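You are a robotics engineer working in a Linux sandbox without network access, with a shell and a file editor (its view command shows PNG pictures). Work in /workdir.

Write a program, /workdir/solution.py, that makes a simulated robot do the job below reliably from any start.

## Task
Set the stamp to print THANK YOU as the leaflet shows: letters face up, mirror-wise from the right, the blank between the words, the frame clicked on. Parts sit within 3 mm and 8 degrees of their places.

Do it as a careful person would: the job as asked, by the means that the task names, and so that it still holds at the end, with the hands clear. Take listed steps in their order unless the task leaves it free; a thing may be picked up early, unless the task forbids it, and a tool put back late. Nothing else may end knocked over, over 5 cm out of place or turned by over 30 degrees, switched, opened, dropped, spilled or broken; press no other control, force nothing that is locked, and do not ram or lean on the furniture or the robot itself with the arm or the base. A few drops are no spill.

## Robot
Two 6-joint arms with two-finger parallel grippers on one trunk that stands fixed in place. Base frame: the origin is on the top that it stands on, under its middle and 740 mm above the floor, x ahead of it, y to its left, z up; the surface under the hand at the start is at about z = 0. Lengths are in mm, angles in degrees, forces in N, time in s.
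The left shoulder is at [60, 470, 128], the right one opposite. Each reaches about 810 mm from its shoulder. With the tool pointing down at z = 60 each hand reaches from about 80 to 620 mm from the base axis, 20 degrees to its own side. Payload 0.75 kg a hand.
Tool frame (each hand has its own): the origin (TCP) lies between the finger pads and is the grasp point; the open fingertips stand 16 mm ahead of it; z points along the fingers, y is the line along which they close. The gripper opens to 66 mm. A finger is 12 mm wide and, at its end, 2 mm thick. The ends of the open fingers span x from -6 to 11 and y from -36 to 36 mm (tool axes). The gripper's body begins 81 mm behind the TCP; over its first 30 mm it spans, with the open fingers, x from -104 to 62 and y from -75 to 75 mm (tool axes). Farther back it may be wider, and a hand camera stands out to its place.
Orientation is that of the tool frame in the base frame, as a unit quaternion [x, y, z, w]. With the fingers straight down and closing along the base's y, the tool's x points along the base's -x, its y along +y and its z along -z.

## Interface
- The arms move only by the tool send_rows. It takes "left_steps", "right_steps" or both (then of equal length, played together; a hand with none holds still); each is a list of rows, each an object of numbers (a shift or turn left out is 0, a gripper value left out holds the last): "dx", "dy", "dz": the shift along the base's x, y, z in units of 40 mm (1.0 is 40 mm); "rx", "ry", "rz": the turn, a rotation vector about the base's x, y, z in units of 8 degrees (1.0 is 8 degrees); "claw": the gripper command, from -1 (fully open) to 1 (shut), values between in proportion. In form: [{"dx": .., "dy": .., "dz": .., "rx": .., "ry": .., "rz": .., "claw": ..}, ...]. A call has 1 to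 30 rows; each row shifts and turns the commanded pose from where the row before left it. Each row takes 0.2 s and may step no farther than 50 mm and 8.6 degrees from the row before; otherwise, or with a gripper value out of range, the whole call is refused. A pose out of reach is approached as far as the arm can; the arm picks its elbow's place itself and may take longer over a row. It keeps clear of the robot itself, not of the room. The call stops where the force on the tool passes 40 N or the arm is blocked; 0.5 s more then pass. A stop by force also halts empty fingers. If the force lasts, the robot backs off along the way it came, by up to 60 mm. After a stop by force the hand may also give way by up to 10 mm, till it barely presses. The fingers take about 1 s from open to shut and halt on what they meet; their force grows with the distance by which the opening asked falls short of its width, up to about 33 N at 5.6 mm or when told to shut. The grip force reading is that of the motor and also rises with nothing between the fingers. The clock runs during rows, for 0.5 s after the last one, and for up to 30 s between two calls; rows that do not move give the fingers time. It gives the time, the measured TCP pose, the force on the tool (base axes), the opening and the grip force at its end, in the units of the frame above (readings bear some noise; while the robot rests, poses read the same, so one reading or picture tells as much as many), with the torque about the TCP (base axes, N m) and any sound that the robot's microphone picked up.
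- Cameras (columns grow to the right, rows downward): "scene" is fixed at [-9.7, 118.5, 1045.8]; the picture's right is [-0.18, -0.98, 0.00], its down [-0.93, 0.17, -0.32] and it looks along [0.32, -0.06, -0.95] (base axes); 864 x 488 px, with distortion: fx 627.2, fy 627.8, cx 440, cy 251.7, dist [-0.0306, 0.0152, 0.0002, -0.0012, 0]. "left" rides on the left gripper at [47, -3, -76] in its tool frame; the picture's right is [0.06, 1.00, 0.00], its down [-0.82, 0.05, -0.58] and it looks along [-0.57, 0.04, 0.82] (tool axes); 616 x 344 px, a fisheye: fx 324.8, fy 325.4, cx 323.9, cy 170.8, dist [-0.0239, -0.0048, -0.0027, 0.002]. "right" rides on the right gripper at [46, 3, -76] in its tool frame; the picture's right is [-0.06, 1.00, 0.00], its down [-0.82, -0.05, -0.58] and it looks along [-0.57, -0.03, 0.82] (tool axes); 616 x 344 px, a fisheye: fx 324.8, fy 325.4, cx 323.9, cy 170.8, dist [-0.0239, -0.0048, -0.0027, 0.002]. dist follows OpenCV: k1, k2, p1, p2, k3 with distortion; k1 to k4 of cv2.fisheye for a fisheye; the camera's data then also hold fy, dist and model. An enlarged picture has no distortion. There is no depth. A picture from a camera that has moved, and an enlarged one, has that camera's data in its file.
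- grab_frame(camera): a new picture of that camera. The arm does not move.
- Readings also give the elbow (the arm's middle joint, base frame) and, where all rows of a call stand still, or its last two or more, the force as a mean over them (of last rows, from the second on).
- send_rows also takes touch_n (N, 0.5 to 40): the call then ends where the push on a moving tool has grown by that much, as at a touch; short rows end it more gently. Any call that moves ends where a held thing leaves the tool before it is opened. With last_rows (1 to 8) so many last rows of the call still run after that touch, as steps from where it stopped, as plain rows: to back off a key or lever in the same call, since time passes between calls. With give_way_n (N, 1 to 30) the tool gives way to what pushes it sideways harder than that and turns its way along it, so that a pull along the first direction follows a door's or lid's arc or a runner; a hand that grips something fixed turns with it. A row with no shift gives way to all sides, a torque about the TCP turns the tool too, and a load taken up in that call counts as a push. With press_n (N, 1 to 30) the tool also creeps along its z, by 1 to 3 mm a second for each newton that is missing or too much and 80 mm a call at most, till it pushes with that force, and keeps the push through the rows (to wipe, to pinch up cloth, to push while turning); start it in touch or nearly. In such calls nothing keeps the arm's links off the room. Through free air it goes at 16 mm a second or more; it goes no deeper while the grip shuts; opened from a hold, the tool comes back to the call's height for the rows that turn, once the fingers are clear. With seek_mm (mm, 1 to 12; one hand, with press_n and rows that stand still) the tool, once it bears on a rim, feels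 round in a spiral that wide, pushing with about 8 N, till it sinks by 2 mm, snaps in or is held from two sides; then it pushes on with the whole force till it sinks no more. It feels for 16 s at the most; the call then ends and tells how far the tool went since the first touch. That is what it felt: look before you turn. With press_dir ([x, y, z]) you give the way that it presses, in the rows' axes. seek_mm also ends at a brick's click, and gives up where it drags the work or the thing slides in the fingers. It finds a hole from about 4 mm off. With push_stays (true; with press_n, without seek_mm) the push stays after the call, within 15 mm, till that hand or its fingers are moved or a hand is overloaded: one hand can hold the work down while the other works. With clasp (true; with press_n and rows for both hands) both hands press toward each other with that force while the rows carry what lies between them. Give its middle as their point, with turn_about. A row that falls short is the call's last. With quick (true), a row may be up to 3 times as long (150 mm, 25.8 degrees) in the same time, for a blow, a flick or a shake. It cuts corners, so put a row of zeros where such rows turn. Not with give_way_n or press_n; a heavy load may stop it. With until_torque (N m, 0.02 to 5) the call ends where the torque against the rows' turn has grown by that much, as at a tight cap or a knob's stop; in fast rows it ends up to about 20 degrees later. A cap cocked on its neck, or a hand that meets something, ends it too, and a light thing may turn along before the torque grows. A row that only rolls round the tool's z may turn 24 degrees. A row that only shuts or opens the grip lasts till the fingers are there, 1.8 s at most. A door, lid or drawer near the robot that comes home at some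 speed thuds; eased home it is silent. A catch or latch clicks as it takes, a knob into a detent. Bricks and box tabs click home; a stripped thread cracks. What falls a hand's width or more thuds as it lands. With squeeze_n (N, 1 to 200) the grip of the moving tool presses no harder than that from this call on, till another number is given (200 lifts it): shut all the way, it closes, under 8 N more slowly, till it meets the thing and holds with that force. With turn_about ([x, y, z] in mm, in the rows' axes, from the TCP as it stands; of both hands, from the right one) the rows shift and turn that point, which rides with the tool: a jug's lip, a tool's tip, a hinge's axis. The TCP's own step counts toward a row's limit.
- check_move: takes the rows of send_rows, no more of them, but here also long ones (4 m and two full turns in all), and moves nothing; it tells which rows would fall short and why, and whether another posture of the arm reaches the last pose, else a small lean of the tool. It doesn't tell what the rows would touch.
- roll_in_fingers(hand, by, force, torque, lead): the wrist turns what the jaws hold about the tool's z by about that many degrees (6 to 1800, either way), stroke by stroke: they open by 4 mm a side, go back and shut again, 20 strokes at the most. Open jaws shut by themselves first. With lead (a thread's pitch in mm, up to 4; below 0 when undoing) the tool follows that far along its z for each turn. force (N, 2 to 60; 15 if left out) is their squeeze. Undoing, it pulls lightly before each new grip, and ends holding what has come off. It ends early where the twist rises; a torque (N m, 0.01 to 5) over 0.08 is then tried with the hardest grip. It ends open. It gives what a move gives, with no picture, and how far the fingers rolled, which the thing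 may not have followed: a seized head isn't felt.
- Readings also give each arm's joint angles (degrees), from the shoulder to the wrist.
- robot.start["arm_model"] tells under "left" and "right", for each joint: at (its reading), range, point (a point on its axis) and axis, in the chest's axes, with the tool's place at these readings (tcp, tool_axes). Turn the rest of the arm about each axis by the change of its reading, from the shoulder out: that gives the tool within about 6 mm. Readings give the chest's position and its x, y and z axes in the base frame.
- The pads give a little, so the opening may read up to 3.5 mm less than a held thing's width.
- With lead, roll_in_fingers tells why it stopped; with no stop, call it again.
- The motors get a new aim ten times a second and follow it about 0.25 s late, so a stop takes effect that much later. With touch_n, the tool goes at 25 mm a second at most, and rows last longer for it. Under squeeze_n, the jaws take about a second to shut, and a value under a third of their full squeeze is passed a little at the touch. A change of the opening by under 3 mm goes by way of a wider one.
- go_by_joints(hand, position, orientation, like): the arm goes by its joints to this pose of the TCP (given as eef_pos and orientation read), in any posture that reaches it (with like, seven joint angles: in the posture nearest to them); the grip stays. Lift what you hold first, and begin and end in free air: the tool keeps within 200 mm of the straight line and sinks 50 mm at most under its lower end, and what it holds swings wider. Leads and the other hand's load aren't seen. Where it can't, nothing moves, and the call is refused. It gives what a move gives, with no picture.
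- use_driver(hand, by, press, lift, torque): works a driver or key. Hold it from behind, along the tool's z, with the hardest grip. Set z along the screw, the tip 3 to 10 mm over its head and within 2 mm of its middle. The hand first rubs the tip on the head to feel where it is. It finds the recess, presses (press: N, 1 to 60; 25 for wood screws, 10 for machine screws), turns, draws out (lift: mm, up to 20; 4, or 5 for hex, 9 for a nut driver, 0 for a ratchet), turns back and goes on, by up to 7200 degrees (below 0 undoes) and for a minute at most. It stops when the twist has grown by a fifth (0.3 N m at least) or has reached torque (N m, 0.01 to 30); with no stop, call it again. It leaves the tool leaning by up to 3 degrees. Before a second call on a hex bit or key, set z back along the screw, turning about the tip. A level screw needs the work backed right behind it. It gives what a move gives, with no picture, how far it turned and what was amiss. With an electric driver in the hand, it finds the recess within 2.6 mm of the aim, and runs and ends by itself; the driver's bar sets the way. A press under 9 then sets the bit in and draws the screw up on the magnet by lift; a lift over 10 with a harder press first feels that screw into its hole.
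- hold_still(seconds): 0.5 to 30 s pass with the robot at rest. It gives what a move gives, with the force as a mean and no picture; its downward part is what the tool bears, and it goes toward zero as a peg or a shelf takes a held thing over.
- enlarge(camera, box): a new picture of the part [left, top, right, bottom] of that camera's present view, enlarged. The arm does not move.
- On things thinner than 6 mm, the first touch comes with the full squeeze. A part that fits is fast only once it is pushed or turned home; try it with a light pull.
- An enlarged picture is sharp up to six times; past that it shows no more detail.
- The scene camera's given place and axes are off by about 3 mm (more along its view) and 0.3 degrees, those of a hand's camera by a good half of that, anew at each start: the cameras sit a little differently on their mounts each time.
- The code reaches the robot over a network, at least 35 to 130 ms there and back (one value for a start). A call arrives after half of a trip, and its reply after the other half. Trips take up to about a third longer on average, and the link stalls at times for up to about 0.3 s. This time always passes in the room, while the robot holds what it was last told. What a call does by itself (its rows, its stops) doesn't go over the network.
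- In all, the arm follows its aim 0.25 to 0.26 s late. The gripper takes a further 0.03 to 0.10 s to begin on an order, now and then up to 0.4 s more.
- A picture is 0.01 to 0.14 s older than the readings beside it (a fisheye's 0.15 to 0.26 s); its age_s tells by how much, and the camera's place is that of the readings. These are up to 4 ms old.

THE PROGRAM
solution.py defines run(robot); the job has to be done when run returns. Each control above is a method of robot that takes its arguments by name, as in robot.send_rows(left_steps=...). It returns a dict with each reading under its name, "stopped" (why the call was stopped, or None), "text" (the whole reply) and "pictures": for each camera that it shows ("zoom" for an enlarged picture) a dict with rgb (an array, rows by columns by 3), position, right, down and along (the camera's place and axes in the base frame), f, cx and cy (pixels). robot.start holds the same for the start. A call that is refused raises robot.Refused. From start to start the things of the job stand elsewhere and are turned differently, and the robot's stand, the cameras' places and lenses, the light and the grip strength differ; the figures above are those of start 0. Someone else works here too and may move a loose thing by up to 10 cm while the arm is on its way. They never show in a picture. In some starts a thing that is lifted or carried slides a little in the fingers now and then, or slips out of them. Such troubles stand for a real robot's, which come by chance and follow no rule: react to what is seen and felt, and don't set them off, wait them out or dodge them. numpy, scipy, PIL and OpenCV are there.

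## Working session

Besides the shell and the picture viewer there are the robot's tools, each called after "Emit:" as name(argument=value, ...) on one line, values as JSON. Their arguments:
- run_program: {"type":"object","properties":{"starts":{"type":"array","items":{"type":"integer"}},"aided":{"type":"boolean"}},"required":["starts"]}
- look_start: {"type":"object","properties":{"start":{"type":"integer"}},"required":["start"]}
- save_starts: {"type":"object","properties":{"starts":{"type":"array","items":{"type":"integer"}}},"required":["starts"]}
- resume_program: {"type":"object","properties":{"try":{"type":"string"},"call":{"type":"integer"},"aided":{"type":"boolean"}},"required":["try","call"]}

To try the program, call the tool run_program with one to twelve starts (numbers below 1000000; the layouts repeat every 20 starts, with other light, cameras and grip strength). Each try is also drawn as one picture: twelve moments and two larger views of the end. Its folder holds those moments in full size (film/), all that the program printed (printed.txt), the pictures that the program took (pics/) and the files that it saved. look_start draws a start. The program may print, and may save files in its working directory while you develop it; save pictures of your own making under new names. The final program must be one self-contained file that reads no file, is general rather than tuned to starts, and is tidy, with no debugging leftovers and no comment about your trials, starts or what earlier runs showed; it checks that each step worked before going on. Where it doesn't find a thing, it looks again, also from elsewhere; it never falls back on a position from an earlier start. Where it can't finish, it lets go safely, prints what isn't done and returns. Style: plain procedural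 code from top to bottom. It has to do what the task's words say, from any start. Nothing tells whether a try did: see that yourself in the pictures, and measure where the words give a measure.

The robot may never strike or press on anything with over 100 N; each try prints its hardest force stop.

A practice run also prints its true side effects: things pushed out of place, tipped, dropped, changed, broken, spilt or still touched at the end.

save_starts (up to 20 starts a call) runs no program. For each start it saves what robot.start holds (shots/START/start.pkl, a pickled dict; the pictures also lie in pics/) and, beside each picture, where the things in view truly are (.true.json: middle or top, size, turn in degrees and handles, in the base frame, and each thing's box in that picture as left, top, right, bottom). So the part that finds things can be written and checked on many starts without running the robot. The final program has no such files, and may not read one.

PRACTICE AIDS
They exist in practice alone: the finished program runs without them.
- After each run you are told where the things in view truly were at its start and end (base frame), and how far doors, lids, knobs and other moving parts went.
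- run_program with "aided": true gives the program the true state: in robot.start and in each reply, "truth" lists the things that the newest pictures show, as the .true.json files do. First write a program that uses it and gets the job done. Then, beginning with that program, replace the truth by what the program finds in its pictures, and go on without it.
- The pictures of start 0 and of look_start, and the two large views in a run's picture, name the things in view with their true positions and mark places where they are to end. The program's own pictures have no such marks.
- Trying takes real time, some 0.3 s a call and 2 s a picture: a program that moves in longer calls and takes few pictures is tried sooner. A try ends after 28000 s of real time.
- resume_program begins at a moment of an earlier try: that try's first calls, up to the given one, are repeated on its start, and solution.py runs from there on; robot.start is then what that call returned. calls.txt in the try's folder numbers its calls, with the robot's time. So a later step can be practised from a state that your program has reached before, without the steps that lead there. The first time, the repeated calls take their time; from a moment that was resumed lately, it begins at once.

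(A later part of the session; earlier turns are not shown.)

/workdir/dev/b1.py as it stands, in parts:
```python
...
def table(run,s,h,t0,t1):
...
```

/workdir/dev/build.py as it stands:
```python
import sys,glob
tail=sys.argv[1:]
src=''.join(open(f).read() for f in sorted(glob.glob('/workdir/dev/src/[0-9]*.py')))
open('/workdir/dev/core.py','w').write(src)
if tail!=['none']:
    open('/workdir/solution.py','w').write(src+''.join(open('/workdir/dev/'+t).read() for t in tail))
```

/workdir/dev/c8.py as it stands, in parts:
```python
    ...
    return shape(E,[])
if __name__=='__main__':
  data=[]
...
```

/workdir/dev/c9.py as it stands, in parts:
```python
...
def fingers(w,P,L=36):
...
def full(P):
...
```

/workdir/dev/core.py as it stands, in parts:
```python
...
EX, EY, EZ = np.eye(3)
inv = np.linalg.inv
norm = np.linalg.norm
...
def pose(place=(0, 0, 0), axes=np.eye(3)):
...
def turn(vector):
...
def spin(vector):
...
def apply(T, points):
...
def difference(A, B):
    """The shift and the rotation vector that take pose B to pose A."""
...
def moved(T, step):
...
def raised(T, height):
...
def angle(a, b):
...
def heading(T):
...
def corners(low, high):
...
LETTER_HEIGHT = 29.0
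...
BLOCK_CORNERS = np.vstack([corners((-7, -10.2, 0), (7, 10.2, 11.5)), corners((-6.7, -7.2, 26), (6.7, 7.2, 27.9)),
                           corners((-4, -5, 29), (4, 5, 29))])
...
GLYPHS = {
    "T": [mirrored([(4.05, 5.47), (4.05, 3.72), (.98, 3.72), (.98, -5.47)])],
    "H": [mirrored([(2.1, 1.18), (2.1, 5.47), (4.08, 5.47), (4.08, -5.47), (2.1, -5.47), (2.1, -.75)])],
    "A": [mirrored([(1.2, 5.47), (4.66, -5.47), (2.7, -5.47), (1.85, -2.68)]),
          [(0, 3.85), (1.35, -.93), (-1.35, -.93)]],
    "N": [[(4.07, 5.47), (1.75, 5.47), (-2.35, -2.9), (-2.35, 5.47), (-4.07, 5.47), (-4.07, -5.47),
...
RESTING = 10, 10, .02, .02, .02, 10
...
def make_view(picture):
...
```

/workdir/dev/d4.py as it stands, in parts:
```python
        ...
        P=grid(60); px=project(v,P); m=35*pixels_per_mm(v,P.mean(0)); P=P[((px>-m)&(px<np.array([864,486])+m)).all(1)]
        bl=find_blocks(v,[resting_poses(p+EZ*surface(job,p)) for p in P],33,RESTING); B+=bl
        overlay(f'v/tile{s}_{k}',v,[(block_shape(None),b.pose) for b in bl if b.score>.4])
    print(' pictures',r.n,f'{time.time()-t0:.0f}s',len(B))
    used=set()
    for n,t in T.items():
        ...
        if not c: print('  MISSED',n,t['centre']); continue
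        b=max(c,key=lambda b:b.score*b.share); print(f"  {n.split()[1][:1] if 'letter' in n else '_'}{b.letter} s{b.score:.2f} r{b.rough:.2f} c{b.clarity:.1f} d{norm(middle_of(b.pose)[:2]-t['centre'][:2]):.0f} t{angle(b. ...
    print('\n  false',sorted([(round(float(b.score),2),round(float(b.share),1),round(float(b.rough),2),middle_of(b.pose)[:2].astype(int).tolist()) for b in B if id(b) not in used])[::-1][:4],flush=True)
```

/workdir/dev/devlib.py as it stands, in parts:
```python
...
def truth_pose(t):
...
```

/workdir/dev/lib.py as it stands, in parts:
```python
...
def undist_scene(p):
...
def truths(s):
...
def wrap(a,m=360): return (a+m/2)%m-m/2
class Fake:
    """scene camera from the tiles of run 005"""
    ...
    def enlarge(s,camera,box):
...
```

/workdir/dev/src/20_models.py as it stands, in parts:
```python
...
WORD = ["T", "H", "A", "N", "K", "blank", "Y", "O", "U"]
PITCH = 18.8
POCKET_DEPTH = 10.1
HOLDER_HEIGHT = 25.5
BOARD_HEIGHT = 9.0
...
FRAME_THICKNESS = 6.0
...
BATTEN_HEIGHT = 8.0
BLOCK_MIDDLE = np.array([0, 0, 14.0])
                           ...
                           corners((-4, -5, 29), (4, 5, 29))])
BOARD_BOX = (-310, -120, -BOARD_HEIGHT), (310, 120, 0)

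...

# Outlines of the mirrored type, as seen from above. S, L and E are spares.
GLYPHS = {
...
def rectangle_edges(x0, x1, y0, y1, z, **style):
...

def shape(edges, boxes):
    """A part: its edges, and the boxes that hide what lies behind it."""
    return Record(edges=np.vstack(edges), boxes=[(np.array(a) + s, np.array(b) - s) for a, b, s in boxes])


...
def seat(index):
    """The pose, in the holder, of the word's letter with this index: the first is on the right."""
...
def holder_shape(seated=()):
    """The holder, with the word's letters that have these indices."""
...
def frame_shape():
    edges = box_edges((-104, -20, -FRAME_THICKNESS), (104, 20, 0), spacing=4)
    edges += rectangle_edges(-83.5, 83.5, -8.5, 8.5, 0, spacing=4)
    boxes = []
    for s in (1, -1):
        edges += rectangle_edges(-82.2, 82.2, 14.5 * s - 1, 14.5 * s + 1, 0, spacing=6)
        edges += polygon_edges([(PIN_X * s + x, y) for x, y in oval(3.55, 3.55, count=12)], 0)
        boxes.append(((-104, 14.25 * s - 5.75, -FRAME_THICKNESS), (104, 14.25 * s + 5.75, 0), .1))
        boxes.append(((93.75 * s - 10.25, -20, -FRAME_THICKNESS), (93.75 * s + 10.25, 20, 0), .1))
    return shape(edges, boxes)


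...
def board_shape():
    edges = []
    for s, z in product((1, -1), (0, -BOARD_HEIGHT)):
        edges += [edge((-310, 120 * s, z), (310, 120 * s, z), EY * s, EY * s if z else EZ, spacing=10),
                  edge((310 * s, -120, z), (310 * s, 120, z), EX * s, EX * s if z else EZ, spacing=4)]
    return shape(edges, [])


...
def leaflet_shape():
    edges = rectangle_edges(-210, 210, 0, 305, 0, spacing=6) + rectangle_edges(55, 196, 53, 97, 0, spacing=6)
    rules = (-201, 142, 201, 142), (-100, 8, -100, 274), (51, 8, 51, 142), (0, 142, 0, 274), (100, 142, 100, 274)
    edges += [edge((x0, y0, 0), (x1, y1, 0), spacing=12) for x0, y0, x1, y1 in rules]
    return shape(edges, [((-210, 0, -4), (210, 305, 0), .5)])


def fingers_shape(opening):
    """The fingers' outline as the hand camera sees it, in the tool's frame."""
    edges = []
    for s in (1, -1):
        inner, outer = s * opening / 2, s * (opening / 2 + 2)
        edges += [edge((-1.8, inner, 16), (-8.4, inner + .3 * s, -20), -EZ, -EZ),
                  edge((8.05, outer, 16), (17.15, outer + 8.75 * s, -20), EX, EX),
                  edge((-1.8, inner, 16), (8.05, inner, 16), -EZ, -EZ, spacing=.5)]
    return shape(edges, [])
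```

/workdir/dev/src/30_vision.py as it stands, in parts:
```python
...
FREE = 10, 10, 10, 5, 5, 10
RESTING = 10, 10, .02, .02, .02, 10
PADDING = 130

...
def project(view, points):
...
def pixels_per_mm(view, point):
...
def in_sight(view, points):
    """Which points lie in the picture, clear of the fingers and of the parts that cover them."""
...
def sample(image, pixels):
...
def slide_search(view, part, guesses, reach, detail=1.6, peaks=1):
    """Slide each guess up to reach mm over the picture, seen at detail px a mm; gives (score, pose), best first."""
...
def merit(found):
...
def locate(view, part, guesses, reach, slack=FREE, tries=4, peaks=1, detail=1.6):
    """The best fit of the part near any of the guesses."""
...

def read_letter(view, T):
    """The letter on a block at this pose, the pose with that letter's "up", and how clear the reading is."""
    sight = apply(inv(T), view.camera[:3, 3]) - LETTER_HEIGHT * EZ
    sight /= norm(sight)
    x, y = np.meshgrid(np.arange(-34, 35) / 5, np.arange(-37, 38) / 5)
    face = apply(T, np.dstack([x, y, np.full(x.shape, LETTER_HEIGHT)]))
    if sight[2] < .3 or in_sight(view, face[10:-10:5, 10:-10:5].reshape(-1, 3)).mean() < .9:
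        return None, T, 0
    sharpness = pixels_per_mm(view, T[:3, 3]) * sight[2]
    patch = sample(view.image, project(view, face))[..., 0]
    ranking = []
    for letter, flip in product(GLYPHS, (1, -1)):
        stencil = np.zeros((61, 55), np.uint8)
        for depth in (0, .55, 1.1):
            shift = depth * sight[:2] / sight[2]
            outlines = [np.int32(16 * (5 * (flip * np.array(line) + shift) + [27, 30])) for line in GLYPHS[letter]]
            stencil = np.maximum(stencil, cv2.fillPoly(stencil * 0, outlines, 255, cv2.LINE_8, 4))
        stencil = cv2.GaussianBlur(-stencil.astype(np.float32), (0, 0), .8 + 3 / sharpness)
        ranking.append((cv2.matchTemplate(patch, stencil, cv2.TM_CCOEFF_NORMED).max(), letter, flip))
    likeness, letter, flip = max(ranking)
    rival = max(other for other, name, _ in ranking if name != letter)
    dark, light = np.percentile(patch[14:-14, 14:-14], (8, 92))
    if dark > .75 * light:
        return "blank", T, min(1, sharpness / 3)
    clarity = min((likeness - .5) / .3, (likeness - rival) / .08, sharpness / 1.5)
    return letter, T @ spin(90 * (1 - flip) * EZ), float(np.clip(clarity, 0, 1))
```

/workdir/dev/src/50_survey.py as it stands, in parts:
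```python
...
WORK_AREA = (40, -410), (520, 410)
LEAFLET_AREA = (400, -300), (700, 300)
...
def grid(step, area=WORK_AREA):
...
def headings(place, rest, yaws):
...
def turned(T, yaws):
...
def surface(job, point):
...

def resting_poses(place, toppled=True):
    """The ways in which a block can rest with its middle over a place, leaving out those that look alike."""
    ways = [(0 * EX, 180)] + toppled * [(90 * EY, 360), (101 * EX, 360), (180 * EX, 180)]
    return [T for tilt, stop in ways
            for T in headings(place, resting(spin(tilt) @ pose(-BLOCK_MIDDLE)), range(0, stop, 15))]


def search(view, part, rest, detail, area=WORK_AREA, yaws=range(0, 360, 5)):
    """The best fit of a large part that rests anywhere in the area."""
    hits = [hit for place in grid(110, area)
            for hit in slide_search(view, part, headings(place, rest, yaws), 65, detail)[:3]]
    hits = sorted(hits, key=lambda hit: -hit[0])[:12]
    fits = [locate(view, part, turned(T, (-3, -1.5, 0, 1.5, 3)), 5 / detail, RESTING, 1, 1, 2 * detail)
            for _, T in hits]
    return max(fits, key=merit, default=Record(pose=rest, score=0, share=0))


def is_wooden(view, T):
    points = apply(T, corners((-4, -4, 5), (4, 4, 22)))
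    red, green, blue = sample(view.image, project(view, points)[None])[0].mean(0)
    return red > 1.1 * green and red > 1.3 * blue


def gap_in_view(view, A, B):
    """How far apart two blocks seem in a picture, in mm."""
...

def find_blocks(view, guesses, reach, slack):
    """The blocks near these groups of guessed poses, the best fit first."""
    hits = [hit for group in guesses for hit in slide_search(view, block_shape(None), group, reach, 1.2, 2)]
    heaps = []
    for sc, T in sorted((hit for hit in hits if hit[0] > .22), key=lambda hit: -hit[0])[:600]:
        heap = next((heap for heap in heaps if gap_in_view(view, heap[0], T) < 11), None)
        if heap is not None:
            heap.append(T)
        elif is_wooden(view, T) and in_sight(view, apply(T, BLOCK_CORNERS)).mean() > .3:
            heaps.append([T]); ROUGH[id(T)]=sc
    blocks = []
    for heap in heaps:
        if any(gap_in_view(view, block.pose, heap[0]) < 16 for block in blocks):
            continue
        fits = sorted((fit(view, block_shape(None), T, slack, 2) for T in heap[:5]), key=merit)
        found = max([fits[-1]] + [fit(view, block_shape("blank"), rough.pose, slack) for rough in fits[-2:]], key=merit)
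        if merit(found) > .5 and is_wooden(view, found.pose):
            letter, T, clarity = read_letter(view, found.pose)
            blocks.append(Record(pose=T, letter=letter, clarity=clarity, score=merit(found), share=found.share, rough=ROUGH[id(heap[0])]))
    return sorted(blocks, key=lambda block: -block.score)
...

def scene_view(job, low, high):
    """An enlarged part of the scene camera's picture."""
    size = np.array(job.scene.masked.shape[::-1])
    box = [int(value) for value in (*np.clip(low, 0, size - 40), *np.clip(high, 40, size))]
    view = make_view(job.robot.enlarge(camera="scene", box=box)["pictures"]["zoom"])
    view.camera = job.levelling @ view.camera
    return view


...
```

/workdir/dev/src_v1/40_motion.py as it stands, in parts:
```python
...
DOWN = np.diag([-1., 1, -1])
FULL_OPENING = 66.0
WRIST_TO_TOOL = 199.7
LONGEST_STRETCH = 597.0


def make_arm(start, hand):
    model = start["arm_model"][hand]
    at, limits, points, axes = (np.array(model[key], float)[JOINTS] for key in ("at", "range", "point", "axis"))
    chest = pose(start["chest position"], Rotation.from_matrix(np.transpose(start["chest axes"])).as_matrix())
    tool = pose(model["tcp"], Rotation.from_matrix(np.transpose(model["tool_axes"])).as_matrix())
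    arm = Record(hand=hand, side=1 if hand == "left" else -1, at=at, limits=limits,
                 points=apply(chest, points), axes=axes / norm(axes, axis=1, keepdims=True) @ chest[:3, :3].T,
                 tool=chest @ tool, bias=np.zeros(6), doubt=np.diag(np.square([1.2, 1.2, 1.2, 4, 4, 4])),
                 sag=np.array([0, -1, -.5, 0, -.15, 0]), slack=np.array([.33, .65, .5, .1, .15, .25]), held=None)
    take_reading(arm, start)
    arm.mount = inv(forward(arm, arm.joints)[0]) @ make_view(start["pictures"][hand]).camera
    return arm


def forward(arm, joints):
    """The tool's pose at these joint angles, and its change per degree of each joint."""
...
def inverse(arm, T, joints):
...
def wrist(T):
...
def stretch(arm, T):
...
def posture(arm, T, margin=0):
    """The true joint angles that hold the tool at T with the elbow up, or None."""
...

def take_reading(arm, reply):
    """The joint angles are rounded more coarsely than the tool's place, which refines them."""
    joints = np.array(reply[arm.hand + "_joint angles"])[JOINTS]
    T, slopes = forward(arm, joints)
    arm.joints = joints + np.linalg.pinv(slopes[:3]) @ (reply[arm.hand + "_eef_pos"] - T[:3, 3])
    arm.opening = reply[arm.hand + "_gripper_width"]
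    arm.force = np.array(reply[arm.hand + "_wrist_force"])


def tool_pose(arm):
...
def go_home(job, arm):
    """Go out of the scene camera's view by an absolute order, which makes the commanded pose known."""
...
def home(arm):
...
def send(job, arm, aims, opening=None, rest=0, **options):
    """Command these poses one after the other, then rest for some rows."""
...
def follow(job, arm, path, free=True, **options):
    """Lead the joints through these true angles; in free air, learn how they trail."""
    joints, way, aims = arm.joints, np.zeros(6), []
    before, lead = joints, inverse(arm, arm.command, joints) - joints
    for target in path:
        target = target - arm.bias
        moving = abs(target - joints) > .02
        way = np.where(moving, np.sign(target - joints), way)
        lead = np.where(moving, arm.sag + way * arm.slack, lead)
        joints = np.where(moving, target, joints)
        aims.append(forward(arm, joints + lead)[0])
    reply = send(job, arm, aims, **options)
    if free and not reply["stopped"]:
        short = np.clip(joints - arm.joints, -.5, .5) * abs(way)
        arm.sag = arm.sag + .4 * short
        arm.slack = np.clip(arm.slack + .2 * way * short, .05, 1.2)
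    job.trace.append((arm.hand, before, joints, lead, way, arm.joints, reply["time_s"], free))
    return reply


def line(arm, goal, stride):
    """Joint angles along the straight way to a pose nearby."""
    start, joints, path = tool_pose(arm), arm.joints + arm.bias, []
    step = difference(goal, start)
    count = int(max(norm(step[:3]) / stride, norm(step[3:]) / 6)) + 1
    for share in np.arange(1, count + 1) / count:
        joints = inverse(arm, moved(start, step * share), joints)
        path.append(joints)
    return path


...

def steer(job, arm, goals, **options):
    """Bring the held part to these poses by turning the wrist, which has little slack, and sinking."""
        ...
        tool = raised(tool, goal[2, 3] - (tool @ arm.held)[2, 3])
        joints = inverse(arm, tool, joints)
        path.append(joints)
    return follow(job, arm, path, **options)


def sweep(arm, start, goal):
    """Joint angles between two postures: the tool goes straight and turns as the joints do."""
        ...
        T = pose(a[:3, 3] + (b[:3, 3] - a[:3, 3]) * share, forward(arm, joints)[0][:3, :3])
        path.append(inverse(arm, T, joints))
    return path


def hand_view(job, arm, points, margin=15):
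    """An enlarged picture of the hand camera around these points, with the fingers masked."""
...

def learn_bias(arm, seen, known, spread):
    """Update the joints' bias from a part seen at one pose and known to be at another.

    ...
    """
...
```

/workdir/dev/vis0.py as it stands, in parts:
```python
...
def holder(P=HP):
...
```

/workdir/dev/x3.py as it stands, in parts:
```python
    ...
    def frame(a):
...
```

View /workdir/v/miss.png

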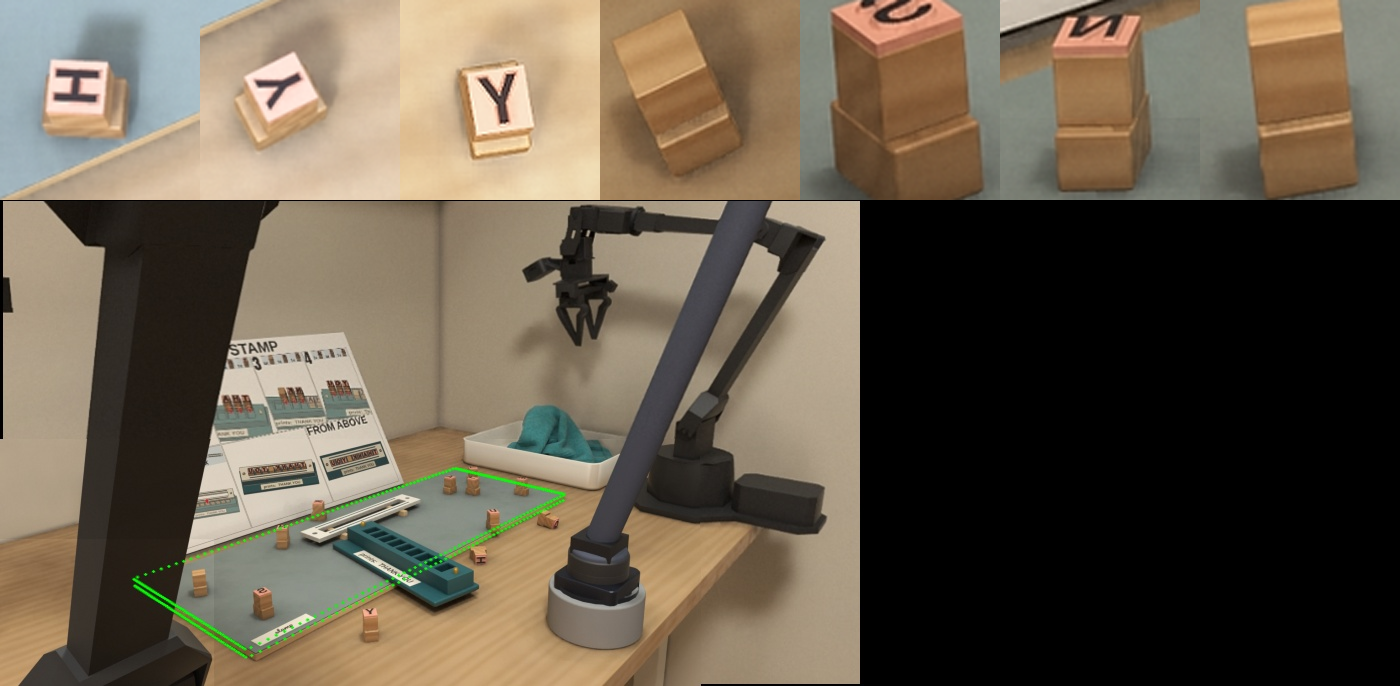

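```bash
cd /workdir; python - <<'E'
p='dev/src/50_survey.py'; s=open(p).read()
a=s.index('def find_blocks'); b=s.index('def scene_view')
s=s[:a]+'''def identify(view, starts, slack):
    """Fit a block from some guesses and read its letter."""
    readings = []
    for found in sorted((fit(view, block_shape(None), T, slack, 2) for T in starts), key=merit)[-3:]:
        letter, T, clarity = read_letter(view, found.pose)
        if clarity < .3 or letter == "blank":
            found = max(found, fit(view, block_shape("blank"), found.pose, slack), key=merit)
        else:
            found = fit(view, block_shape(letter), T, slack)
        letter, T, clarity = read_letter(view, found.pose)
        score = merit(found) + .08 * clarity * (letter != "blank") + .04 * T[2, 2]
        readings.append(Record(pose=T, letter=letter, clarity=clarity, score=score, share=found.share))
    return max(readings, key=lambda block: block.score)


def find_blocks(view, guesses, reach, slack):
    """The blocks near these groups of guessed poses."""
    hits = [hit for group in guesses for hit in slide_search(view, block_shape(None), group, reach, 1.1, 2)]
    heaps, blocks = [], []
    for score, T in sorted((hit for hit in hits if hit[0] > .2), key=lambda hit: -hit[0])[:800]:
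        heap = next((heap for heap in heaps if gap_in_view(view, heap[0], T) < 10), None)
        if heap is not None:
            heap.append(T)
        elif score > .28 and is_wooden(view, T) and in_sight(view, apply(T, BLOCK_CORNERS)).mean() > .3:
            heaps.append([T])
    for heap in heaps:
        if all(gap_in_view(view, block.pose, heap[0]) > 14 for block in blocks if block.score > .75):
            standing = [T for T in heap[4:] if T[2, 2] > .9]
            blocks.append(identify(view, heap[:4] + standing[:2], slack))
    return distinct(view, [block for block in blocks if block.score > .62 and is_wooden(view, block.pose)])


def distinct(view, blocks):
    kept = []
    for block in sorted(blocks, key=lambda block: -block.score * (1 + block.share)):
        if all(gap_in_view(view, other.pose, block.pose) > 13 for other in kept):
            kept.append(block)
    return kept


'''+s[b:]
s=s.replace("red > 1.1 * green and red > 1.3 * blue","red > 1.05 * green and red > 1.12 * blue")
s=s.replace("65, detail)[:3]]\n    hits = sorted(hits, key=lambda hit: -hit[0])[:12]","65, detail)[:2]]\n    hits = sorted(hits, key=lambda hit: -hit[0])[:24]")
s=s.replace('''def resting_poses(place, toppled=True):
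    """The ways in which a block can rest with its middle over a place, leaving out those that look alike."""
    ways = [(0 * EX, 180)] + toppled * [(90 * EY, 360), (101 * EX, 360), (180 * EX, 180)]''','''def resting_poses(place, upside_down=True):
    """The ways in which a block can rest with its middle over a place, leaving out those that look alike."""
    ways = [(0 * EX, 180), (90 * EY, 360), (101 * EX, 360)] + upside_down * [(180 * EX, 180)]''')
open(p,'w').write(s)
p='dev/src/30_vision.py'; s=open(p).read()
a=s.index('def read_letter')
s=s[:a]+'''def read_letter(view, T):
    """The letter on a block at this pose, the pose with that letter's "up", and how clear the reading is."""
    sight = apply(inv(T), view.camera[:3, 3]) - LETTER_HEIGHT * EZ
    sight /= norm(sight)
    x, y = np.meshgrid(*[np.arange(-37, 38) / 5] * 2)
    face = apply(T, np.dstack([x, y, np.full(x.shape, LETTER_HEIGHT)]))
    if sight[2] < .3 or in_sight(view, face[10:-10:5, 10:-10:5].reshape(-1, 3)).mean() < .9:
        return None, T, 0
    sharpness = pixels_per_mm(view, T[:3, 3]) * sight[2]
    patch = sample(view.image, project(view, face))[..., 0]
    dark, light = np.percentile(patch[16:-16, 16:-16], (8, 92))
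    if dark > .72 * light:
        return "blank", T, min(1, sharpness / 3)
    ranking = []
    for letter, yaw in product(GLYPHS, range(0, 360, 90 if T[2, 2] > .9 else 180)):
        stencil = np.zeros((59, 59), np.uint8)
        for depth in (0, .55, 1.1):
            outlines = [line @ turn(yaw * EZ)[:2, :2].T + depth * sight[:2] / sight[2] for line in GLYPHS[letter]]
            stencil |= cv2.fillPoly(stencil * 0, [np.int32(16 * (5 * line + 29)) for line in outlines], 255, 8, 4)
        stencil = cv2.GaussianBlur(-stencil.astype(np.float32), (0, 0), .8 + 3 / sharpness)
        ranking.append((cv2.matchTemplate(patch, stencil, cv2.TM_CCOEFF_NORMED).max(), letter, yaw))
    likeness, letter, yaw = max(ranking)
    rival = max(other for other, name, _ in ranking if name != letter)
    clarity = float(np.clip(min((likeness - .5) / .3, (likeness - rival) / .08, sharpness / 1.5), 0, 1))
    return (letter, T @ spin(yaw * EZ), clarity) if clarity > .15 else (None, T, 0)
'''
open(p,'w').write(s)
s=open('dev/d4.py').read()
s=s.replace(" r{b.rough:.2f}","").replace("round(float(b.rough),2),","").replace("surface(job,p))","surface(job,p),False)").replace("    used=set()","    B=distinct(job.scene,B); used=set()")
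open('dev/d4.py','w').write(s)
E
python dev/build.py none; export OMP_NUM_THREADS=1; (python dev/d4.py 1 3 7 > /tmp/a.txt 2>&1 & python dev/d4.py 11 14 18 > /tmp/b.txt 2>&1; wait); cat /tmp/a.txt /tmp/b.txt | grep -v holder
```

```text
1 board 0.83 [332.3 -20.8   9. ] [ 0.   0.  -2.   0.1 -0.3  0. ]
 pictures 17 44s 36
  tT s0.94 c1.0 d9 t0/0 y-1;  hH s0.98 c1.0 d9 t0/0 y-0;  aA s1.01 c1.0 d9 t0/0 y0;  nN s0.99 c1.0 d8 t0/0 y1;  kK s0.94 c1.0 d9 t0/0 y-2;  _blank s0.87 c0.7 d9 t0/0 y0;  yY s0.95 c1.0 d9 t0/0 y-0;  oO s1.00 c1.0 d9 t0/0 y-179;  uU s0.98 c1.0 d8 t0/0 y0;  sS s0.96 c1.0 d9 t0/0 y-1;  lL s0.92 c1.0 d9 t0/0 y-1;  eE s0.95 c1.0 d9 t0/0 y-1;
  false [(0.64, 1.0, [184, 83]), (0.64, 1.0, [169, 77]), (0.63, 0.8, [377, -89])]
3 board 0.5 [ 346.3 -241.2    9. ] [-0.  -0.  -1.6 -0.3  0.1  0. ]
 pictures 11 43s 27
  tNone s0.77 c0.0 d3 t0/0 y-178;  hH s0.88 c1.0 d18 t90/90;  aNone s0.89 c0.0 d1 t0/0 y-179;  nNone s0.88 c0.0 d20 t0/0 y9;  kK s0.92 c0.4 d2 t0/0 y-0;  _T s0.82 c0.2 d16 t0/0 y1;  yY s0.97 c0.9 d1 t0/0 y0;  oO s0.87 c0.5 d6 t101/100;  uU s0.92 c0.4 d2 t0/0 y-0;  lNone s0.85 c0.0 d2 t0/0 y-1;  eNone s0.85 c0.0 d3 t0/0 y-178;  sS s0.81 c0.5 d16 t0/0 y2;
  false []
7 board 0.87 [344.3 -20.8   9. ] [-0.  -0.   5.  -0.2  0.1  0. ]
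 pictures 16 35s 24
  tT s0.94 c1.0 d8 t0/0 y-0;  hH s0.96 c1.0 d6 t0/0 y0;  aA s0.95 c1.0 d6 t0/0 y-1;  nN s0.97 c1.0 d6 t0/0 y2;  kK s0.97 c1.0 d6 t0/0 y-1;  _None s0.76 c0.0 d7 t101/102;  yY s0.90 c1.0 d6 t0/0 y0;  oO s0.97 c1.0 d6 t0/0 y180;  uNone s0.78 c0.0 d6 t101/100;  sS s0.98 c1.0 d6 t0/0 y-1;  lL s0.90 c1.0 d6 t0/0 y-1;  eE s0.92 c1.0 d6 t0/0 y1;
  false []
11 board 0.93 [339.9  -7.1   9. ] [ 0.  -0.   2.5 -0.  -0.1 -0. ]
 pictures 14 34s 26
  tT s0.92 c1.0 d4 t0/0 y0;  hH s1.01 c1.0 d5 t0/0 y-1;  aA s0.97 c1.0 d3 t0/0 y1;  nN s0.98 c1.0 d5 t0/0 y0;  kK s0.94 c1.0 d2 t0/0 y-0;  _None s0.93 c0.0 d4 t90/90;  yY s0.96 c1.0 d3 t0/0 y-2;  oNone s0.87 c0.0 d3 t90/90;  uU s0.96 c1.0 d5 t0/0 y0;  sS s0.96 c1.0 d5 t0/0 y-1;  lL s0.91 c1.0 d3 t0/0 y2;  eE s0.92 c1.0 d3 t0/0 y0;
  false [(0.66, 0.7, [383, 63])]
14 board 0.85 [339.1 -23.5   9. ] [ 0.  -0.   0.6 -0.  -0.1 -0. ]
 pictures 17 37s 24
  tT s0.99 c1.0 d1 t0/0 y0;  hNone s0.87 c0.0 d1 t90/90;  aA s0.98 c1.0 d3 t0/0 y-2;  nN s1.02 c1.0 d2 t0/0 y-180;  kK s0.96 c1.0 d2 t0/0 y-1;  _blank s0.94 c0.6 d1 t0/0 y179;  yY s0.93 c1.0 d2 t0/0 y0;  oO s1.01 c1.0 d2 t0/0 y-1;  uU s0.97 c1.0 d2 t0/0 y0;  sS s0.97 c1.0 d2 t0/0 y-1;  lL s0.95 c1.0 d2 t0/0 y-1;  eE s0.97 c1.0 d3 t0/0 y-1;
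  false []
18 board 0.81 [345.5 -24.2   9. ] [-0.   0.  -2.3  0.   0.1 -0. ]
 pictures 14 35s 25
  tT s0.96 c0.9 d9 t0/0 y-2;  hH s1.02 c0.9 d6 t0/0 y0;  aNone s0.89 c0.0 d10 t90/90;  nN s1.01 c1.0 d6 t0/0 y1;  kK s0.95 c1.0 d5 t0/0 y1;  _blank s0.83 c0.6 d5 t0/0 y-178;  yY s0.90 c1.0 d5 t0/0 y-0;  oO s0.98 c0.9 d6 t0/0 y1;  uU s0.94 c1.0 d5 t0/0 y3;  lL s0.93 c0.8 d6 t0/0 y1;  sS s0.99 c1.0 d5 t0/0 y0;  eE s0.93 c0.9 d6 t0/0 y-2;
  false []
```

```bash
cd /workdir; python - <<'E'
p='dev/src/50_survey.py'; s=open(p).read()
a=s.index('def search'); b=s.index('def is_wooden')
s=s[:a]+'''def search(view, part, rest, detail, area=WORK_AREA, yaws=range(0, 360, 5)):
    """The best fit of a large part that rests anywhere in the area."""
    hits = [hit for place in grid(110, area)
            for hit in slide_search(view, part, headings(place, rest, yaws), 65, detail)[:3]]
    for count, spacing, zoom in ((60, 1.5, 1), (20, .7, 2)):
        hits = [hit for _, T in sorted(hits, key=lambda hit: -hit[0])[:count]
                for hit in slide_search(view, part, turned(T, spacing * np.arange(-2, 3)),
                                        8 / (zoom * detail), zoom * detail)[:1]]
    fits = [fit(view, part, T, RESTING, 1.2 / detail) for _, T in sorted(hits, key=lambda hit: -hit[0])[:8]]
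    return max(fits, key=merit, default=Record(pose=rest, score=0, share=0))


'''+s[b:]
s=s.replace("block.score > .62 and","block.score > .7 and")
open(p,'w').write(s)
E
cat > dev/d1.py <<'E'
from lib import *
for s in map(int,sys.argv[1:]):
    if s>=100:
        s-=100; r=Fake(s); job=Record(robot=r,scene=make_view(r.start['pictures']['scene']),levelling=np.eye(4)); v=scene_view(job,(0,0),(864,488))
    else: v=make_view(undist_scene(pickle.load(open(f'shots/{s}/start.pkl','rb'))['pictures']['scene']))
    T=truths(s); t0=time.time(); out=[]; items=[]
    for name,part,rest,detail,kw in (('stamp project board',board_shape(),pose(9*EZ),.15,dict(yaws=range(0,180,4))),('stamp leaflet',leaflet_shape(),spin(60*EX),.15,dict(area=LEAFLET_AREA,yaws=range(-130,-49,4))),('letter holder',holder_shape(),pose(32*EZ),.3,{}),('retaining frame',frame_shape(),pose(23*EZ),.3,dict(yaws=range(0,180,5)))):
        f=search(v,part,rest,detail,**kw); t=T[name]; c=apply(f.pose,{'stamp leaflet':(0,96.5*.5,-96.5*.866),'letter holder':(0,-8,0)}.get(name,(0,0,0)))
        bad=norm(c[:2]-t['centre'][:2])>20 or abs(wrap(heading(f.pose)-t['yaw'],360 if 'holder' in name else 180))>3
        out.append(f"{f.score:.2f}"+(' BAD' if bad else '')); items.append((part,f.pose))
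        if 'board' not in name: v.covers.append((part,f.pose))
    print(f'{s:2d}',' '.join(out),f'{time.time()-t0:.0f}s',end=' | ',flush=True)
E
python dev/build.py none; export OMP_NUM_THREADS=1; (python dev/d1.py 0 1 2 3 4 5 6 7 8 9 101 103 107 > /tmp/a.txt 2>&1 & python dev/d1.py 10 11 12 13 14 15 16 17 18 19 111 114 118 > /tmp/b.txt 2>&1; wait); cat /tmp/a.txt /tmp/b.txt
```

```text
 0 0.54 0.64 0.91 0.76 7s |  1 0.67 0.63 0.86 0.92 6s |  2 0.67 0.64 0.92 0.61 BAD 8s |  3 0.52 BAD 0.62 0.89 0.50 BAD 7s |  4 0.68 0.59 0.92 0.93 7s |  5 0.61 0.64 0.91 0.56 BAD 6s |  6 0.59 0.58 0.90 0.55 BAD 7s |  7 0.63 0.57 0.91 0.88 7s |  8 0.66 0.67 0.83 0.79 BAD 7s |  9 0.73 0.73 0.93 0.85 6s |  1 0.91 0.67 0.86 0.94 6s |  3 0.54 0.54 0.89 0.51 BAD 7s |  7 0.70 0.70 0.93 0.90 6s | 10 0.69 0.67 0.88 0.90 BAD 7s | 11 0.70 0.60 0.94 0.90 6s | 12 0.74 BAD 0.71 0.90 0.86 BAD 7s | 13 0.73 0.62 0.91 0.91 7s | 14 0.74 0.61 0.93 0.91 7s | 15 0.72 0.66 0.85 0.88 7s | 16 0.60 0.58 0.87 0.89 7s | 17 0.64 0.56 0.92 0.89 7s | 18 0.65 0.65 0.90 0.93 8s | 19 0.54 0.46 0.87 0.53 BAD 6s | 11 0.82 0.75 0.96 0.91 6s | 14 0.91 0.70 0.92 0.93 6s | 18 0.79 0.71 0.92 0.90 7s | 
```

```bash
cd /workdir; python - <<'E'
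p='dev/src/50_survey.py'; s=open(p).read()
a=s.index('def search'); b=s.index('def is_wooden')
s=s[:a]+'''def stands_out(view, part, T):
    """From -1 to 1: how well the colours just inside and outside a large part's top suit that part."""
    half, band, tone = part.top
    ring = np.vstack(rectangle_edges(-1, 1, -1, 1, 0, spacing=.08))[:, :2]
    inside, outside = (apply(T, np.c_[ring * (half + offset) + part.middle, 0 * ring[:, 0]]) for offset in (-band, 2 * band))
    change = np.log(sample(view.image, project(view, [inside, outside])) + 10) @ tone
    return np.mean(np.tanh((change[0] - change[1]) / .15) * in_sight(view, inside))


def search(view, part, rest, detail, area=WORK_AREA, yaws=range(0, 360, 5)):
    """The best fit of a large part that rests anywhere in the area."""
    def best(hits, count):
        return [T for _, T in sorted(hits, key=lambda hit: -hit[0] - .2 * stands_out(view, part, hit[1]))[:count]]

    hits = [hit for place in grid(110, area)
            for hit in slide_search(view, part, headings(place, rest, yaws), 65, detail)[:4]]
    for count, spacing, zoom in ((50, 1.5, 1), (16, .7, 2)):
        hits = [hit for T in best(hits, count) for hit in
                slide_search(view, part, turned(T, spacing * np.arange(-2, 3)), 8 / (zoom * detail), zoom * detail)[:1]]
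    fits = [fit(view, part, T, RESTING, 1.2 / detail) for T in best(hits, 8)]
    return max(fits, key=lambda found: merit(found) + .5 * stands_out(view, part, found.pose),
               default=Record(pose=rest, score=0, share=0))


'''+s[b:]
open(p,'w').write(s)
E
sed -i 's/    T=truths(s); t0/    for p,top,m in ((board_shape(),(np.array([310,120]),10,[-1,0,1]),(0,0)),(leaflet_shape(),(np.array([210,152]),4,[0,0,1]),(0,152)),(holder_shape(),(np.array([104,20]),4,[0,0,0]),(0,0)),(frame_shape(),(np.array([104,20]),3,[0,0,1]),(0,0))): p.top=top; p.middle=m\n    T=truths(s); t0/; s/out.append(f"{f.score:.2f}"/out.append(f"{f.score:.2f},{stands_out(v,part,f.pose):.1f}"/' dev/d1.py
python dev/build.py none; export OMP_NUM_THREADS=1; (python dev/d1.py 0 1 2 3 4 5 6 7 8 9 101 103 107 > /tmp/a.txt 2>&1 & python dev/d1.py 10 11 12 13 14 15 16 17 18 19 111 114 118 > /tmp/b.txt 2>&1; wait); cat /tmp/a.txt /tmp/b.txt
```

```text
 0 0.54,0.7 0.64,0.6 0.91,0.0 0.76,0.7 7s |  1 0.67,0.7 0.63,0.7 0.86,0.0 0.92,1.0 7s |  2 0.67,0.9 0.65,0.4 0.92,0.0 0.85,1.0 6s |  3 0.65,0.5 0.62,0.7 0.89,0.0 0.88,1.0 7s |  4 0.68,0.8 0.59,0.6 0.92,0.0 0.93,1.0 7s |  5 0.61,0.6 0.64,0.8 0.91,0.0 0.79,0.7 6s |  6 0.59,0.8 0.58,0.6 0.90,0.0 0.77,0.9 8s |  7 0.63,0.8 0.57,0.7 0.91,0.0 0.88,1.0 8s |  8 0.66,0.7 0.67,0.9 0.83,0.0 0.79,0.0 BAD 7s |  9 0.73,0.8 0.73,1.0 0.93,0.0 0.85,0.7 7s |  1 0.91,0.9 0.70,0.7 0.86,0.0 0.94,1.0 7s |  3 0.68,0.6 0.59,0.6 BAD 0.89,0.0 0.91,1.0 8s |  7 0.70,0.9 0.70,0.9 0.93,0.0 0.90,1.0 9s | 10 0.69,0.8 0.67,0.7 0.88,0.0 0.47,0.4 BAD 7s | 11 0.70,0.9 0.60,0.5 0.94,0.0 0.90,1.0 7s | 12 0.68,0.8 0.71,1.0 0.90,0.0 0.86,0.0 BAD 6s | 13 0.73,0.8 0.62,0.3 0.91,0.0 0.91,1.0 7s | 14 0.74,0.9 0.61,0.7 0.93,0.0 0.91,1.0 7s | 15 0.72,0.8 0.66,0.9 0.85,0.0 0.88,1.0 6s | 16 0.60,0.6 0.58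,0.9 0.87,0.0 0.89,0.8 10s | 17 0.64,0.9 0.55,0.6 0.92,0.0 0.89,1.0 7s | 18 0.65,0.9 0.65,0.5 0.90,0.0 0.93,1.0 7s | 19 0.54,0.8 0.46,0.6 0.87,0.0 0.76,0.5 9s | 11 0.82,1.0 0.75,0.7 0.96,0.0 0.91,1.0 7s | 14 0.91,1.0 0.69,0.8 0.92,0.0 0.93,1.0 8s | 18 0.79,0.9 0.70,1.0 0.92,0.0 0.90,1.0 7s | 
```

```bash
cd /workdir; python - <<'E'
p='dev/src/20_models.py'; s=open(p).read()
s=s.replace('''def shape(edges, boxes):
    """A part: its edges, and the boxes that hide what lies behind it."""
    return Record(edges=np.vstack(edges), boxes=[(np.array(a) + s, np.array(b) - s) for a, b, s in boxes])
''','''def shape(edges, boxes=(), border=None):
    """A part: its edges, the boxes that it fills, and for a large one the border of its top."""
    return Record(edges=np.vstack(edges), border=border,
                  boxes=[(np.add(low, shrink), np.subtract(high, shrink)) for low, high, shrink in boxes])


def border(half, band, tone, middle=(0, 0)):
    """Points just inside and outside a rectangle, and the mix of red, green and blue that is higher inside."""
    ring = np.vstack(rectangle_edges(-1, 1, -1, 1, 0, spacing=.08))[:, :3]
    inside, outside = (ring * [*np.add(half, offset), 0] + [*middle, 0] for offset in (-band, 2 * band))
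    return inside, outside, tone
''')
s=s.replace('''        boxes.append(((93.75 * s - 10.25, -20, -FRAME_THICKNESS), (93.75 * s + 10.25, 20, 0), .1))
    return shape(edges, boxes)''','''        boxes.append(((93.75 * s - 10.25, -20, -FRAME_THICKNESS), (93.75 * s + 10.25, 20, 0), .1))
    return shape(edges, boxes, border((104, 20), 3, (0, 0, 1)))''')
s=s.replace('''spacing=4)]
    return shape(edges, [])''','''spacing=4)]
    battens = [((x - 5, y - 29, 0), (x + 5, y + 29, BATTEN_HEIGHT), 0) for x, y in product((-59, 59), (-45, 45))]
    return shape(edges, battens, border(BOARD_BOX[1][:2], 10, (-1, 0, 1)))''')
s=s.replace("[((-210, 0, -4), (210, 305, 0), .5)])","[((-210, 0, -4), (210, 305, 0), .5)], border((210, 152), 4, (0, 0, 1), (0, 152)))")
s=s.replace("    return shape(edges, [])","    return shape(edges)")
s=s.replace('''BOARD_BOX =''','''FRAME_CORNERS = corners((-104, -20, -FRAME_THICKNESS), (104, 20, 0))
FRAME_SEAT = pose((0, 0, FRAME_THICKNESS))
BOARD_BOX =''')
s=s.replace('''PITCH = 18.8''','''SPARES = {"S", "L", "E"}
SYMMETRIC = {"N", "O", "blank", "frame", None}
PITCH = 18.8''').replace(" as seen from above. S, L and E are spares."," as seen from above.")
s=s.replace('''def fingers_shape''','''def shape_of(thing):
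    return frame_shape() if thing.name == "frame" else block_shape(thing.name)


def corners_of(thing):
    return FRAME_CORNERS if thing.name == "frame" else BLOCK_CORNERS


@cache
def hand_points(opening):
    """Points of the hand in the tool's frame, each with the gap that it has to keep."""
    points = [(3 + across * (5 + .22 * back), side * (opening / 2 + out * (2 + .24 * back + .003 * back ** 2)),
               16 - back, .07 * back)
              for back, across, side, out in product((0, 4, 8, 13, 19, 26, 34, 43, 53, 64), (-1, 0, 1), (1, -1), (0, 1))]
    rail, wrist_body = ((-22, -76, -100), (28, 76, -77)), ((-34, -34, -230), (34, 34, -100))
    camera, housing = ((30, -16, -100), (58, 16, -77)), ((-108, -26, -140), (-34, 26, -100))
    for low, high in (rail, wrist_body, camera, housing):
        axes = [np.linspace(a, b, (b - a) // 18 + 2) for a, b in zip(low, high)]
        points += [(*point, 7) for point in product(*axes)]
    return np.array(points)


def fingers_shape''')
open(p,'w').write(s)
p='dev/src/30_vision.py'; s=open(p).read()
s=s.replace("PADDING = 130","LOOSE = 10, 10, 5, 20, 20, 20\nPADDING = 130")
open(p,'w').write(s)

p='dev/src/40_motion.py'; s=open(p).read()
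s=s.replace('''LONGEST_STRETCH = 597.0
''','''LONGEST_STRETCH = 597.0
CARRY_HEIGHT = 66.0


class Mishap(Exception):
    """A move was stopped, or a thing is not where it should be."""
''')
s=s.replace(''', held=None)
    take_reading''',''',
                 load=None, held=None)
    take_reading''')
s=s.replace('''    arm.force = np.array(reply[arm.hand + "_wrist_force"])
''','')
s=s.replace('''        take_reading(arm, reply)
        if reply["stopped"]:
            arm.command = forward(arm, arm.joints)[0]
            break
    return reply
''','''        take_reading(arm, reply)
        job.clicked |= "snap" in reply["text"]
        if reply["stopped"]:
            arm.command = forward(arm, arm.joints)[0]
            raise Mishap(reply["stopped"])
''')
s=s.replace('''    before, lead = joints, inverse(arm, arm.command, joints) - joints
''','''    lead = inverse(arm, arm.command, joints) - joints
''').replace('''    reply = send(job, arm, aims, **options)
    if free and not reply["stopped"]:''','''    send(job, arm, aims, **options)
    if free:''').replace('''    job.trace.append((arm.hand, before, joints, lead, way, arm.joints, reply["time_s"], free))
    return reply
''','')
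a=s.index('def line(arm'); b=s.index('def steer')
s=s[:a]+'''def within_reach(arm, T):
    out = wrist(T) - arm.points[1]
    return pose(out * min(0, LONGEST_STRETCH / norm(out) - 1)) @ T


def line(arm, joints, goal, stride):
    """Joint angles along the straight way from a posture to a pose nearby."""
    start, path = forward(arm, joints)[0], []
    step = difference(goal, start)
    count = int(max(norm(step[:3]) / stride, norm(step[3:]) / 6)) + 1
    for share in np.arange(1, count + 1) / count:
        joints = inverse(arm, within_reach(arm, moved(start, step * share)), joints)
        path.append(joints)
    return path


def glide(job, arm, *goals, stride=20, **options):
    path = [arm.joints + arm.bias]
    for goal in goals:
        path += line(arm, path[-1], goal, stride)
    follow(job, arm, path[1:], **options)


'''+s[b:]
s=s.replace('''        joints = inverse(arm, tool, joints)
        path.append(joints)
    return follow(job, arm, path, **options)''','''        joints = inverse(arm, within_reach(arm, tool), joints)
        path.append(joints)
    follow(job, arm, path, **options)''')
s=s.replace("path.append(inverse(arm, T, joints))\n    return path\n",'''path.append(inverse(arm, within_reach(arm, T), joints))
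    return path


def climb(arm, joints, pull):
    """Joint angles from a posture up to the carrying height, and then some way toward the open table."""
    T = forward(arm, joints)[0]
    lowest = apply(T, hand_points(30)[:, :3])[:, 2].min()
    if arm.load:
        lowest = min(lowest, apply(T @ arm.held, corners_of(arm.load))[:, 2].min())
    path = [joints]
    if lowest < CARRY_HEIGHT - 3:
        T = raised(T, CARRY_HEIGHT - lowest)
        path += line(arm, joints, T, 26)
    if pull:
        toward = np.r_[(260, 200 * arm.side) - T[:2, 3], 0]
        path += line(arm, path[-1], pose(toward * min(1, pull / norm(toward))) @ T, 38)
    return path


def travel(job, arm, goal, **options):
    """Go to a pose by way of the carrying height, turning where there is room; the other arm makes way."""
    if job.busy not in (None, arm):
        park(job, job.busy)
    job.busy, end = arm, posture(arm, goal)
    if end is None:
        raise Mishap("a pose is out of reach")
    walls, routes = obstacles(job, arm.load), []
    for pull in (0, 60, 120, 200):
        out, back = climb(arm, arm.joints + arm.bias, pull), climb(arm, end, pull)
        across = sweep(arm, out[-1], back[-1])
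        gap = min(clearance(walls, forward(arm, joints)[0], 40) for joints in across)
        routes.append((gap, out[1:] + across + back[-2::-1]))
        if gap > 6:
            break
    follow(job, arm, max(routes, key=lambda route: route[0])[1], **options)


def park(job, arm):
    travel(job, arm, home(arm), opening=None if arm.load else FULL_OPENING)
    job.busy = None
''')
s=s.replace('''def learn_bias''','''def calibrate_mount(job, arm):
    """Find where the hand camera truly sits from how it sees the open fingers."""
    part = fingers_shape(arm.opening)
    view, tool = hand_view(job, arm, apply(tool_pose(arm), part.edges[:, :3])), tool_pose(arm)
    view.masked[:] = 0
    guesses = [pose(depth * view.camera[:3, 2]) @ tool for depth in (-8, -4, 0, 4, 8)]
    found = locate(view, part, guesses, 4, (4, 4, 4, .05, .05, .05))
    if found.score > .5:
        arm.mount = inv(found.pose) @ view.camera


def learn_bias''')
open(p,'w').write(s)
E
cat > dev/src/45_plan.py <<'E'


# ---------------------------------------------------------------- choosing grips and places

WORK_AREA = (40, -410), (520, 410)
LOOK_BACK = pose((5, 0, -60))


def grid(step, area=WORK_AREA):
    axes = [np.linspace(a, b, 2 * int(np.ceil((b - a) / step)) + 1)[1::2] for a, b in zip(*area)]
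    return np.array([(x, y, 0) for x, y in product(*axes)])


def board_margin(job, points):
    """How far inside the board's outline the points lie."""
    return (BOARD_BOX[1][:2] - abs(apply(inv(job.board), points)[..., :2])).min(-1)


def surface(job, point):
    return BOARD_HEIGHT if board_margin(job, point) > 0 else 0.


def lying_on(height, T, points=BLOCK_CORNERS):
    """The pose, lowered or lifted till the lowest of its points is at this height."""
    return raised(T, height - apply(T, points)[:, 2].min())


def known_parts(job, ignored=None):
    """The shapes and poses of the things that have been found."""
    things = [thing for thing in job.blocks + [job.frame] if thing is not None and thing is not ignored]
    parts = [(holder_shape(job.seated), job.holder), (leaflet_shape(), job.leaflet)]
    return [part for part in parts if part[1] is not None] + [(shape_of(thing), thing.pose) for thing in things]


def obstacles(job, ignored=None, floor=True):
    """Boxes to keep out of. Beside the work area, nothing has been looked at, so the hands stay high there."""
    boxes = [(T, *box) for part, T in known_parts(job, ignored) + [(board_shape(), job.board)] for box in part.boxes]
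    boxes += [(np.eye(4), (-45, -45, 0), (45, 45, 90)), (np.eye(4), (-25, -25, 0), (25, 25, 900))]
    if job.leaflet is not None:
        boxes.append((job.leaflet, (-216, 20, -60), (216, 311, 6)))
    for arm in job.arms:
        foot = pose(arm.points[1] * [1, 1, 0])
        boxes += [(foot, (-60, -60, 0), (60, 60, 165)), (foot, (-85, -85, 0), (85, 85, 20))]
        side = max([WORK_AREA[1][1]] + [arm.side * block.pose[1, 3] + 30 for block in job.blocks])
        boxes.append((pose((350, arm.side * (side + 200), 0)), (-160, -200, 0), (250, 200, 52)))
    if floor:
        boxes += [(np.eye(4), (-900, -900, -500), (900, 900, 0)), (job.board, *BOARD_BOX)]
    poses, lows, highs = (np.array(column, float) for column in zip(*boxes))
    return Record(into=inv(poses), middles=(lows + highs) / 2, halves=(highs - lows) / 2, efforts={})


def distances(walls, points):
    local = points @ walls.into[:, :3, :3].transpose(0, 2, 1) + (walls.into[:, :3, 3] - walls.middles)[:, None]
    outside = np.maximum(abs(local) - walls.halves[:, None], 0)
    return np.sqrt(np.einsum("knj,knj->kn", outside, outside).min(0))


def clearance(walls, T, opening):
    points = hand_points(opening)
    return (distances(walls, apply(T, points[:, :3])) - points[:, 3]).min()


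@cache
def block_grips():
    """Poses of the tool on a block. Only those that close along its y leave room for its neighbours."""
    grips = []
    for yaw, pitch, back in product((0, 90, 180, 270), range(-180, 180, 6), (0, 4)):
        across = yaw % 180 == 90
        height = 14 + 7 * np.cos(np.radians(pitch)) if across else 21
        if across or abs(pitch) <= 96:
            tool = pose(height * EZ, turn(yaw * EZ) @ turn(pitch * EY) @ DOWN) @ pose((-3, 0, -10.5 - back))
            grips.append(Record(pose=tool, opening=26, width=14, inserts=not across and abs(pitch) <= 24,
                                cost=2 * back + .3 * np.clip(pitch, 0, 24)))
    return grips


@cache
def frame_grips():
    return [Record(pose=pose((x, 0, -depth), turn(yaw * EZ) @ turn(pitch * EY) @ DOWN) @ pose((-3, 0, -16)),
                   opening=54, width=39, inserts=True, cost=.4 * abs(x) + abs(pitch) + 4 * (7 - depth))
            for x, yaw, pitch, depth in product((0, -25, 25, -50, 50), (0, 180), (0, -12, 12, -22), (7, 4))]


def grips_of(thing):
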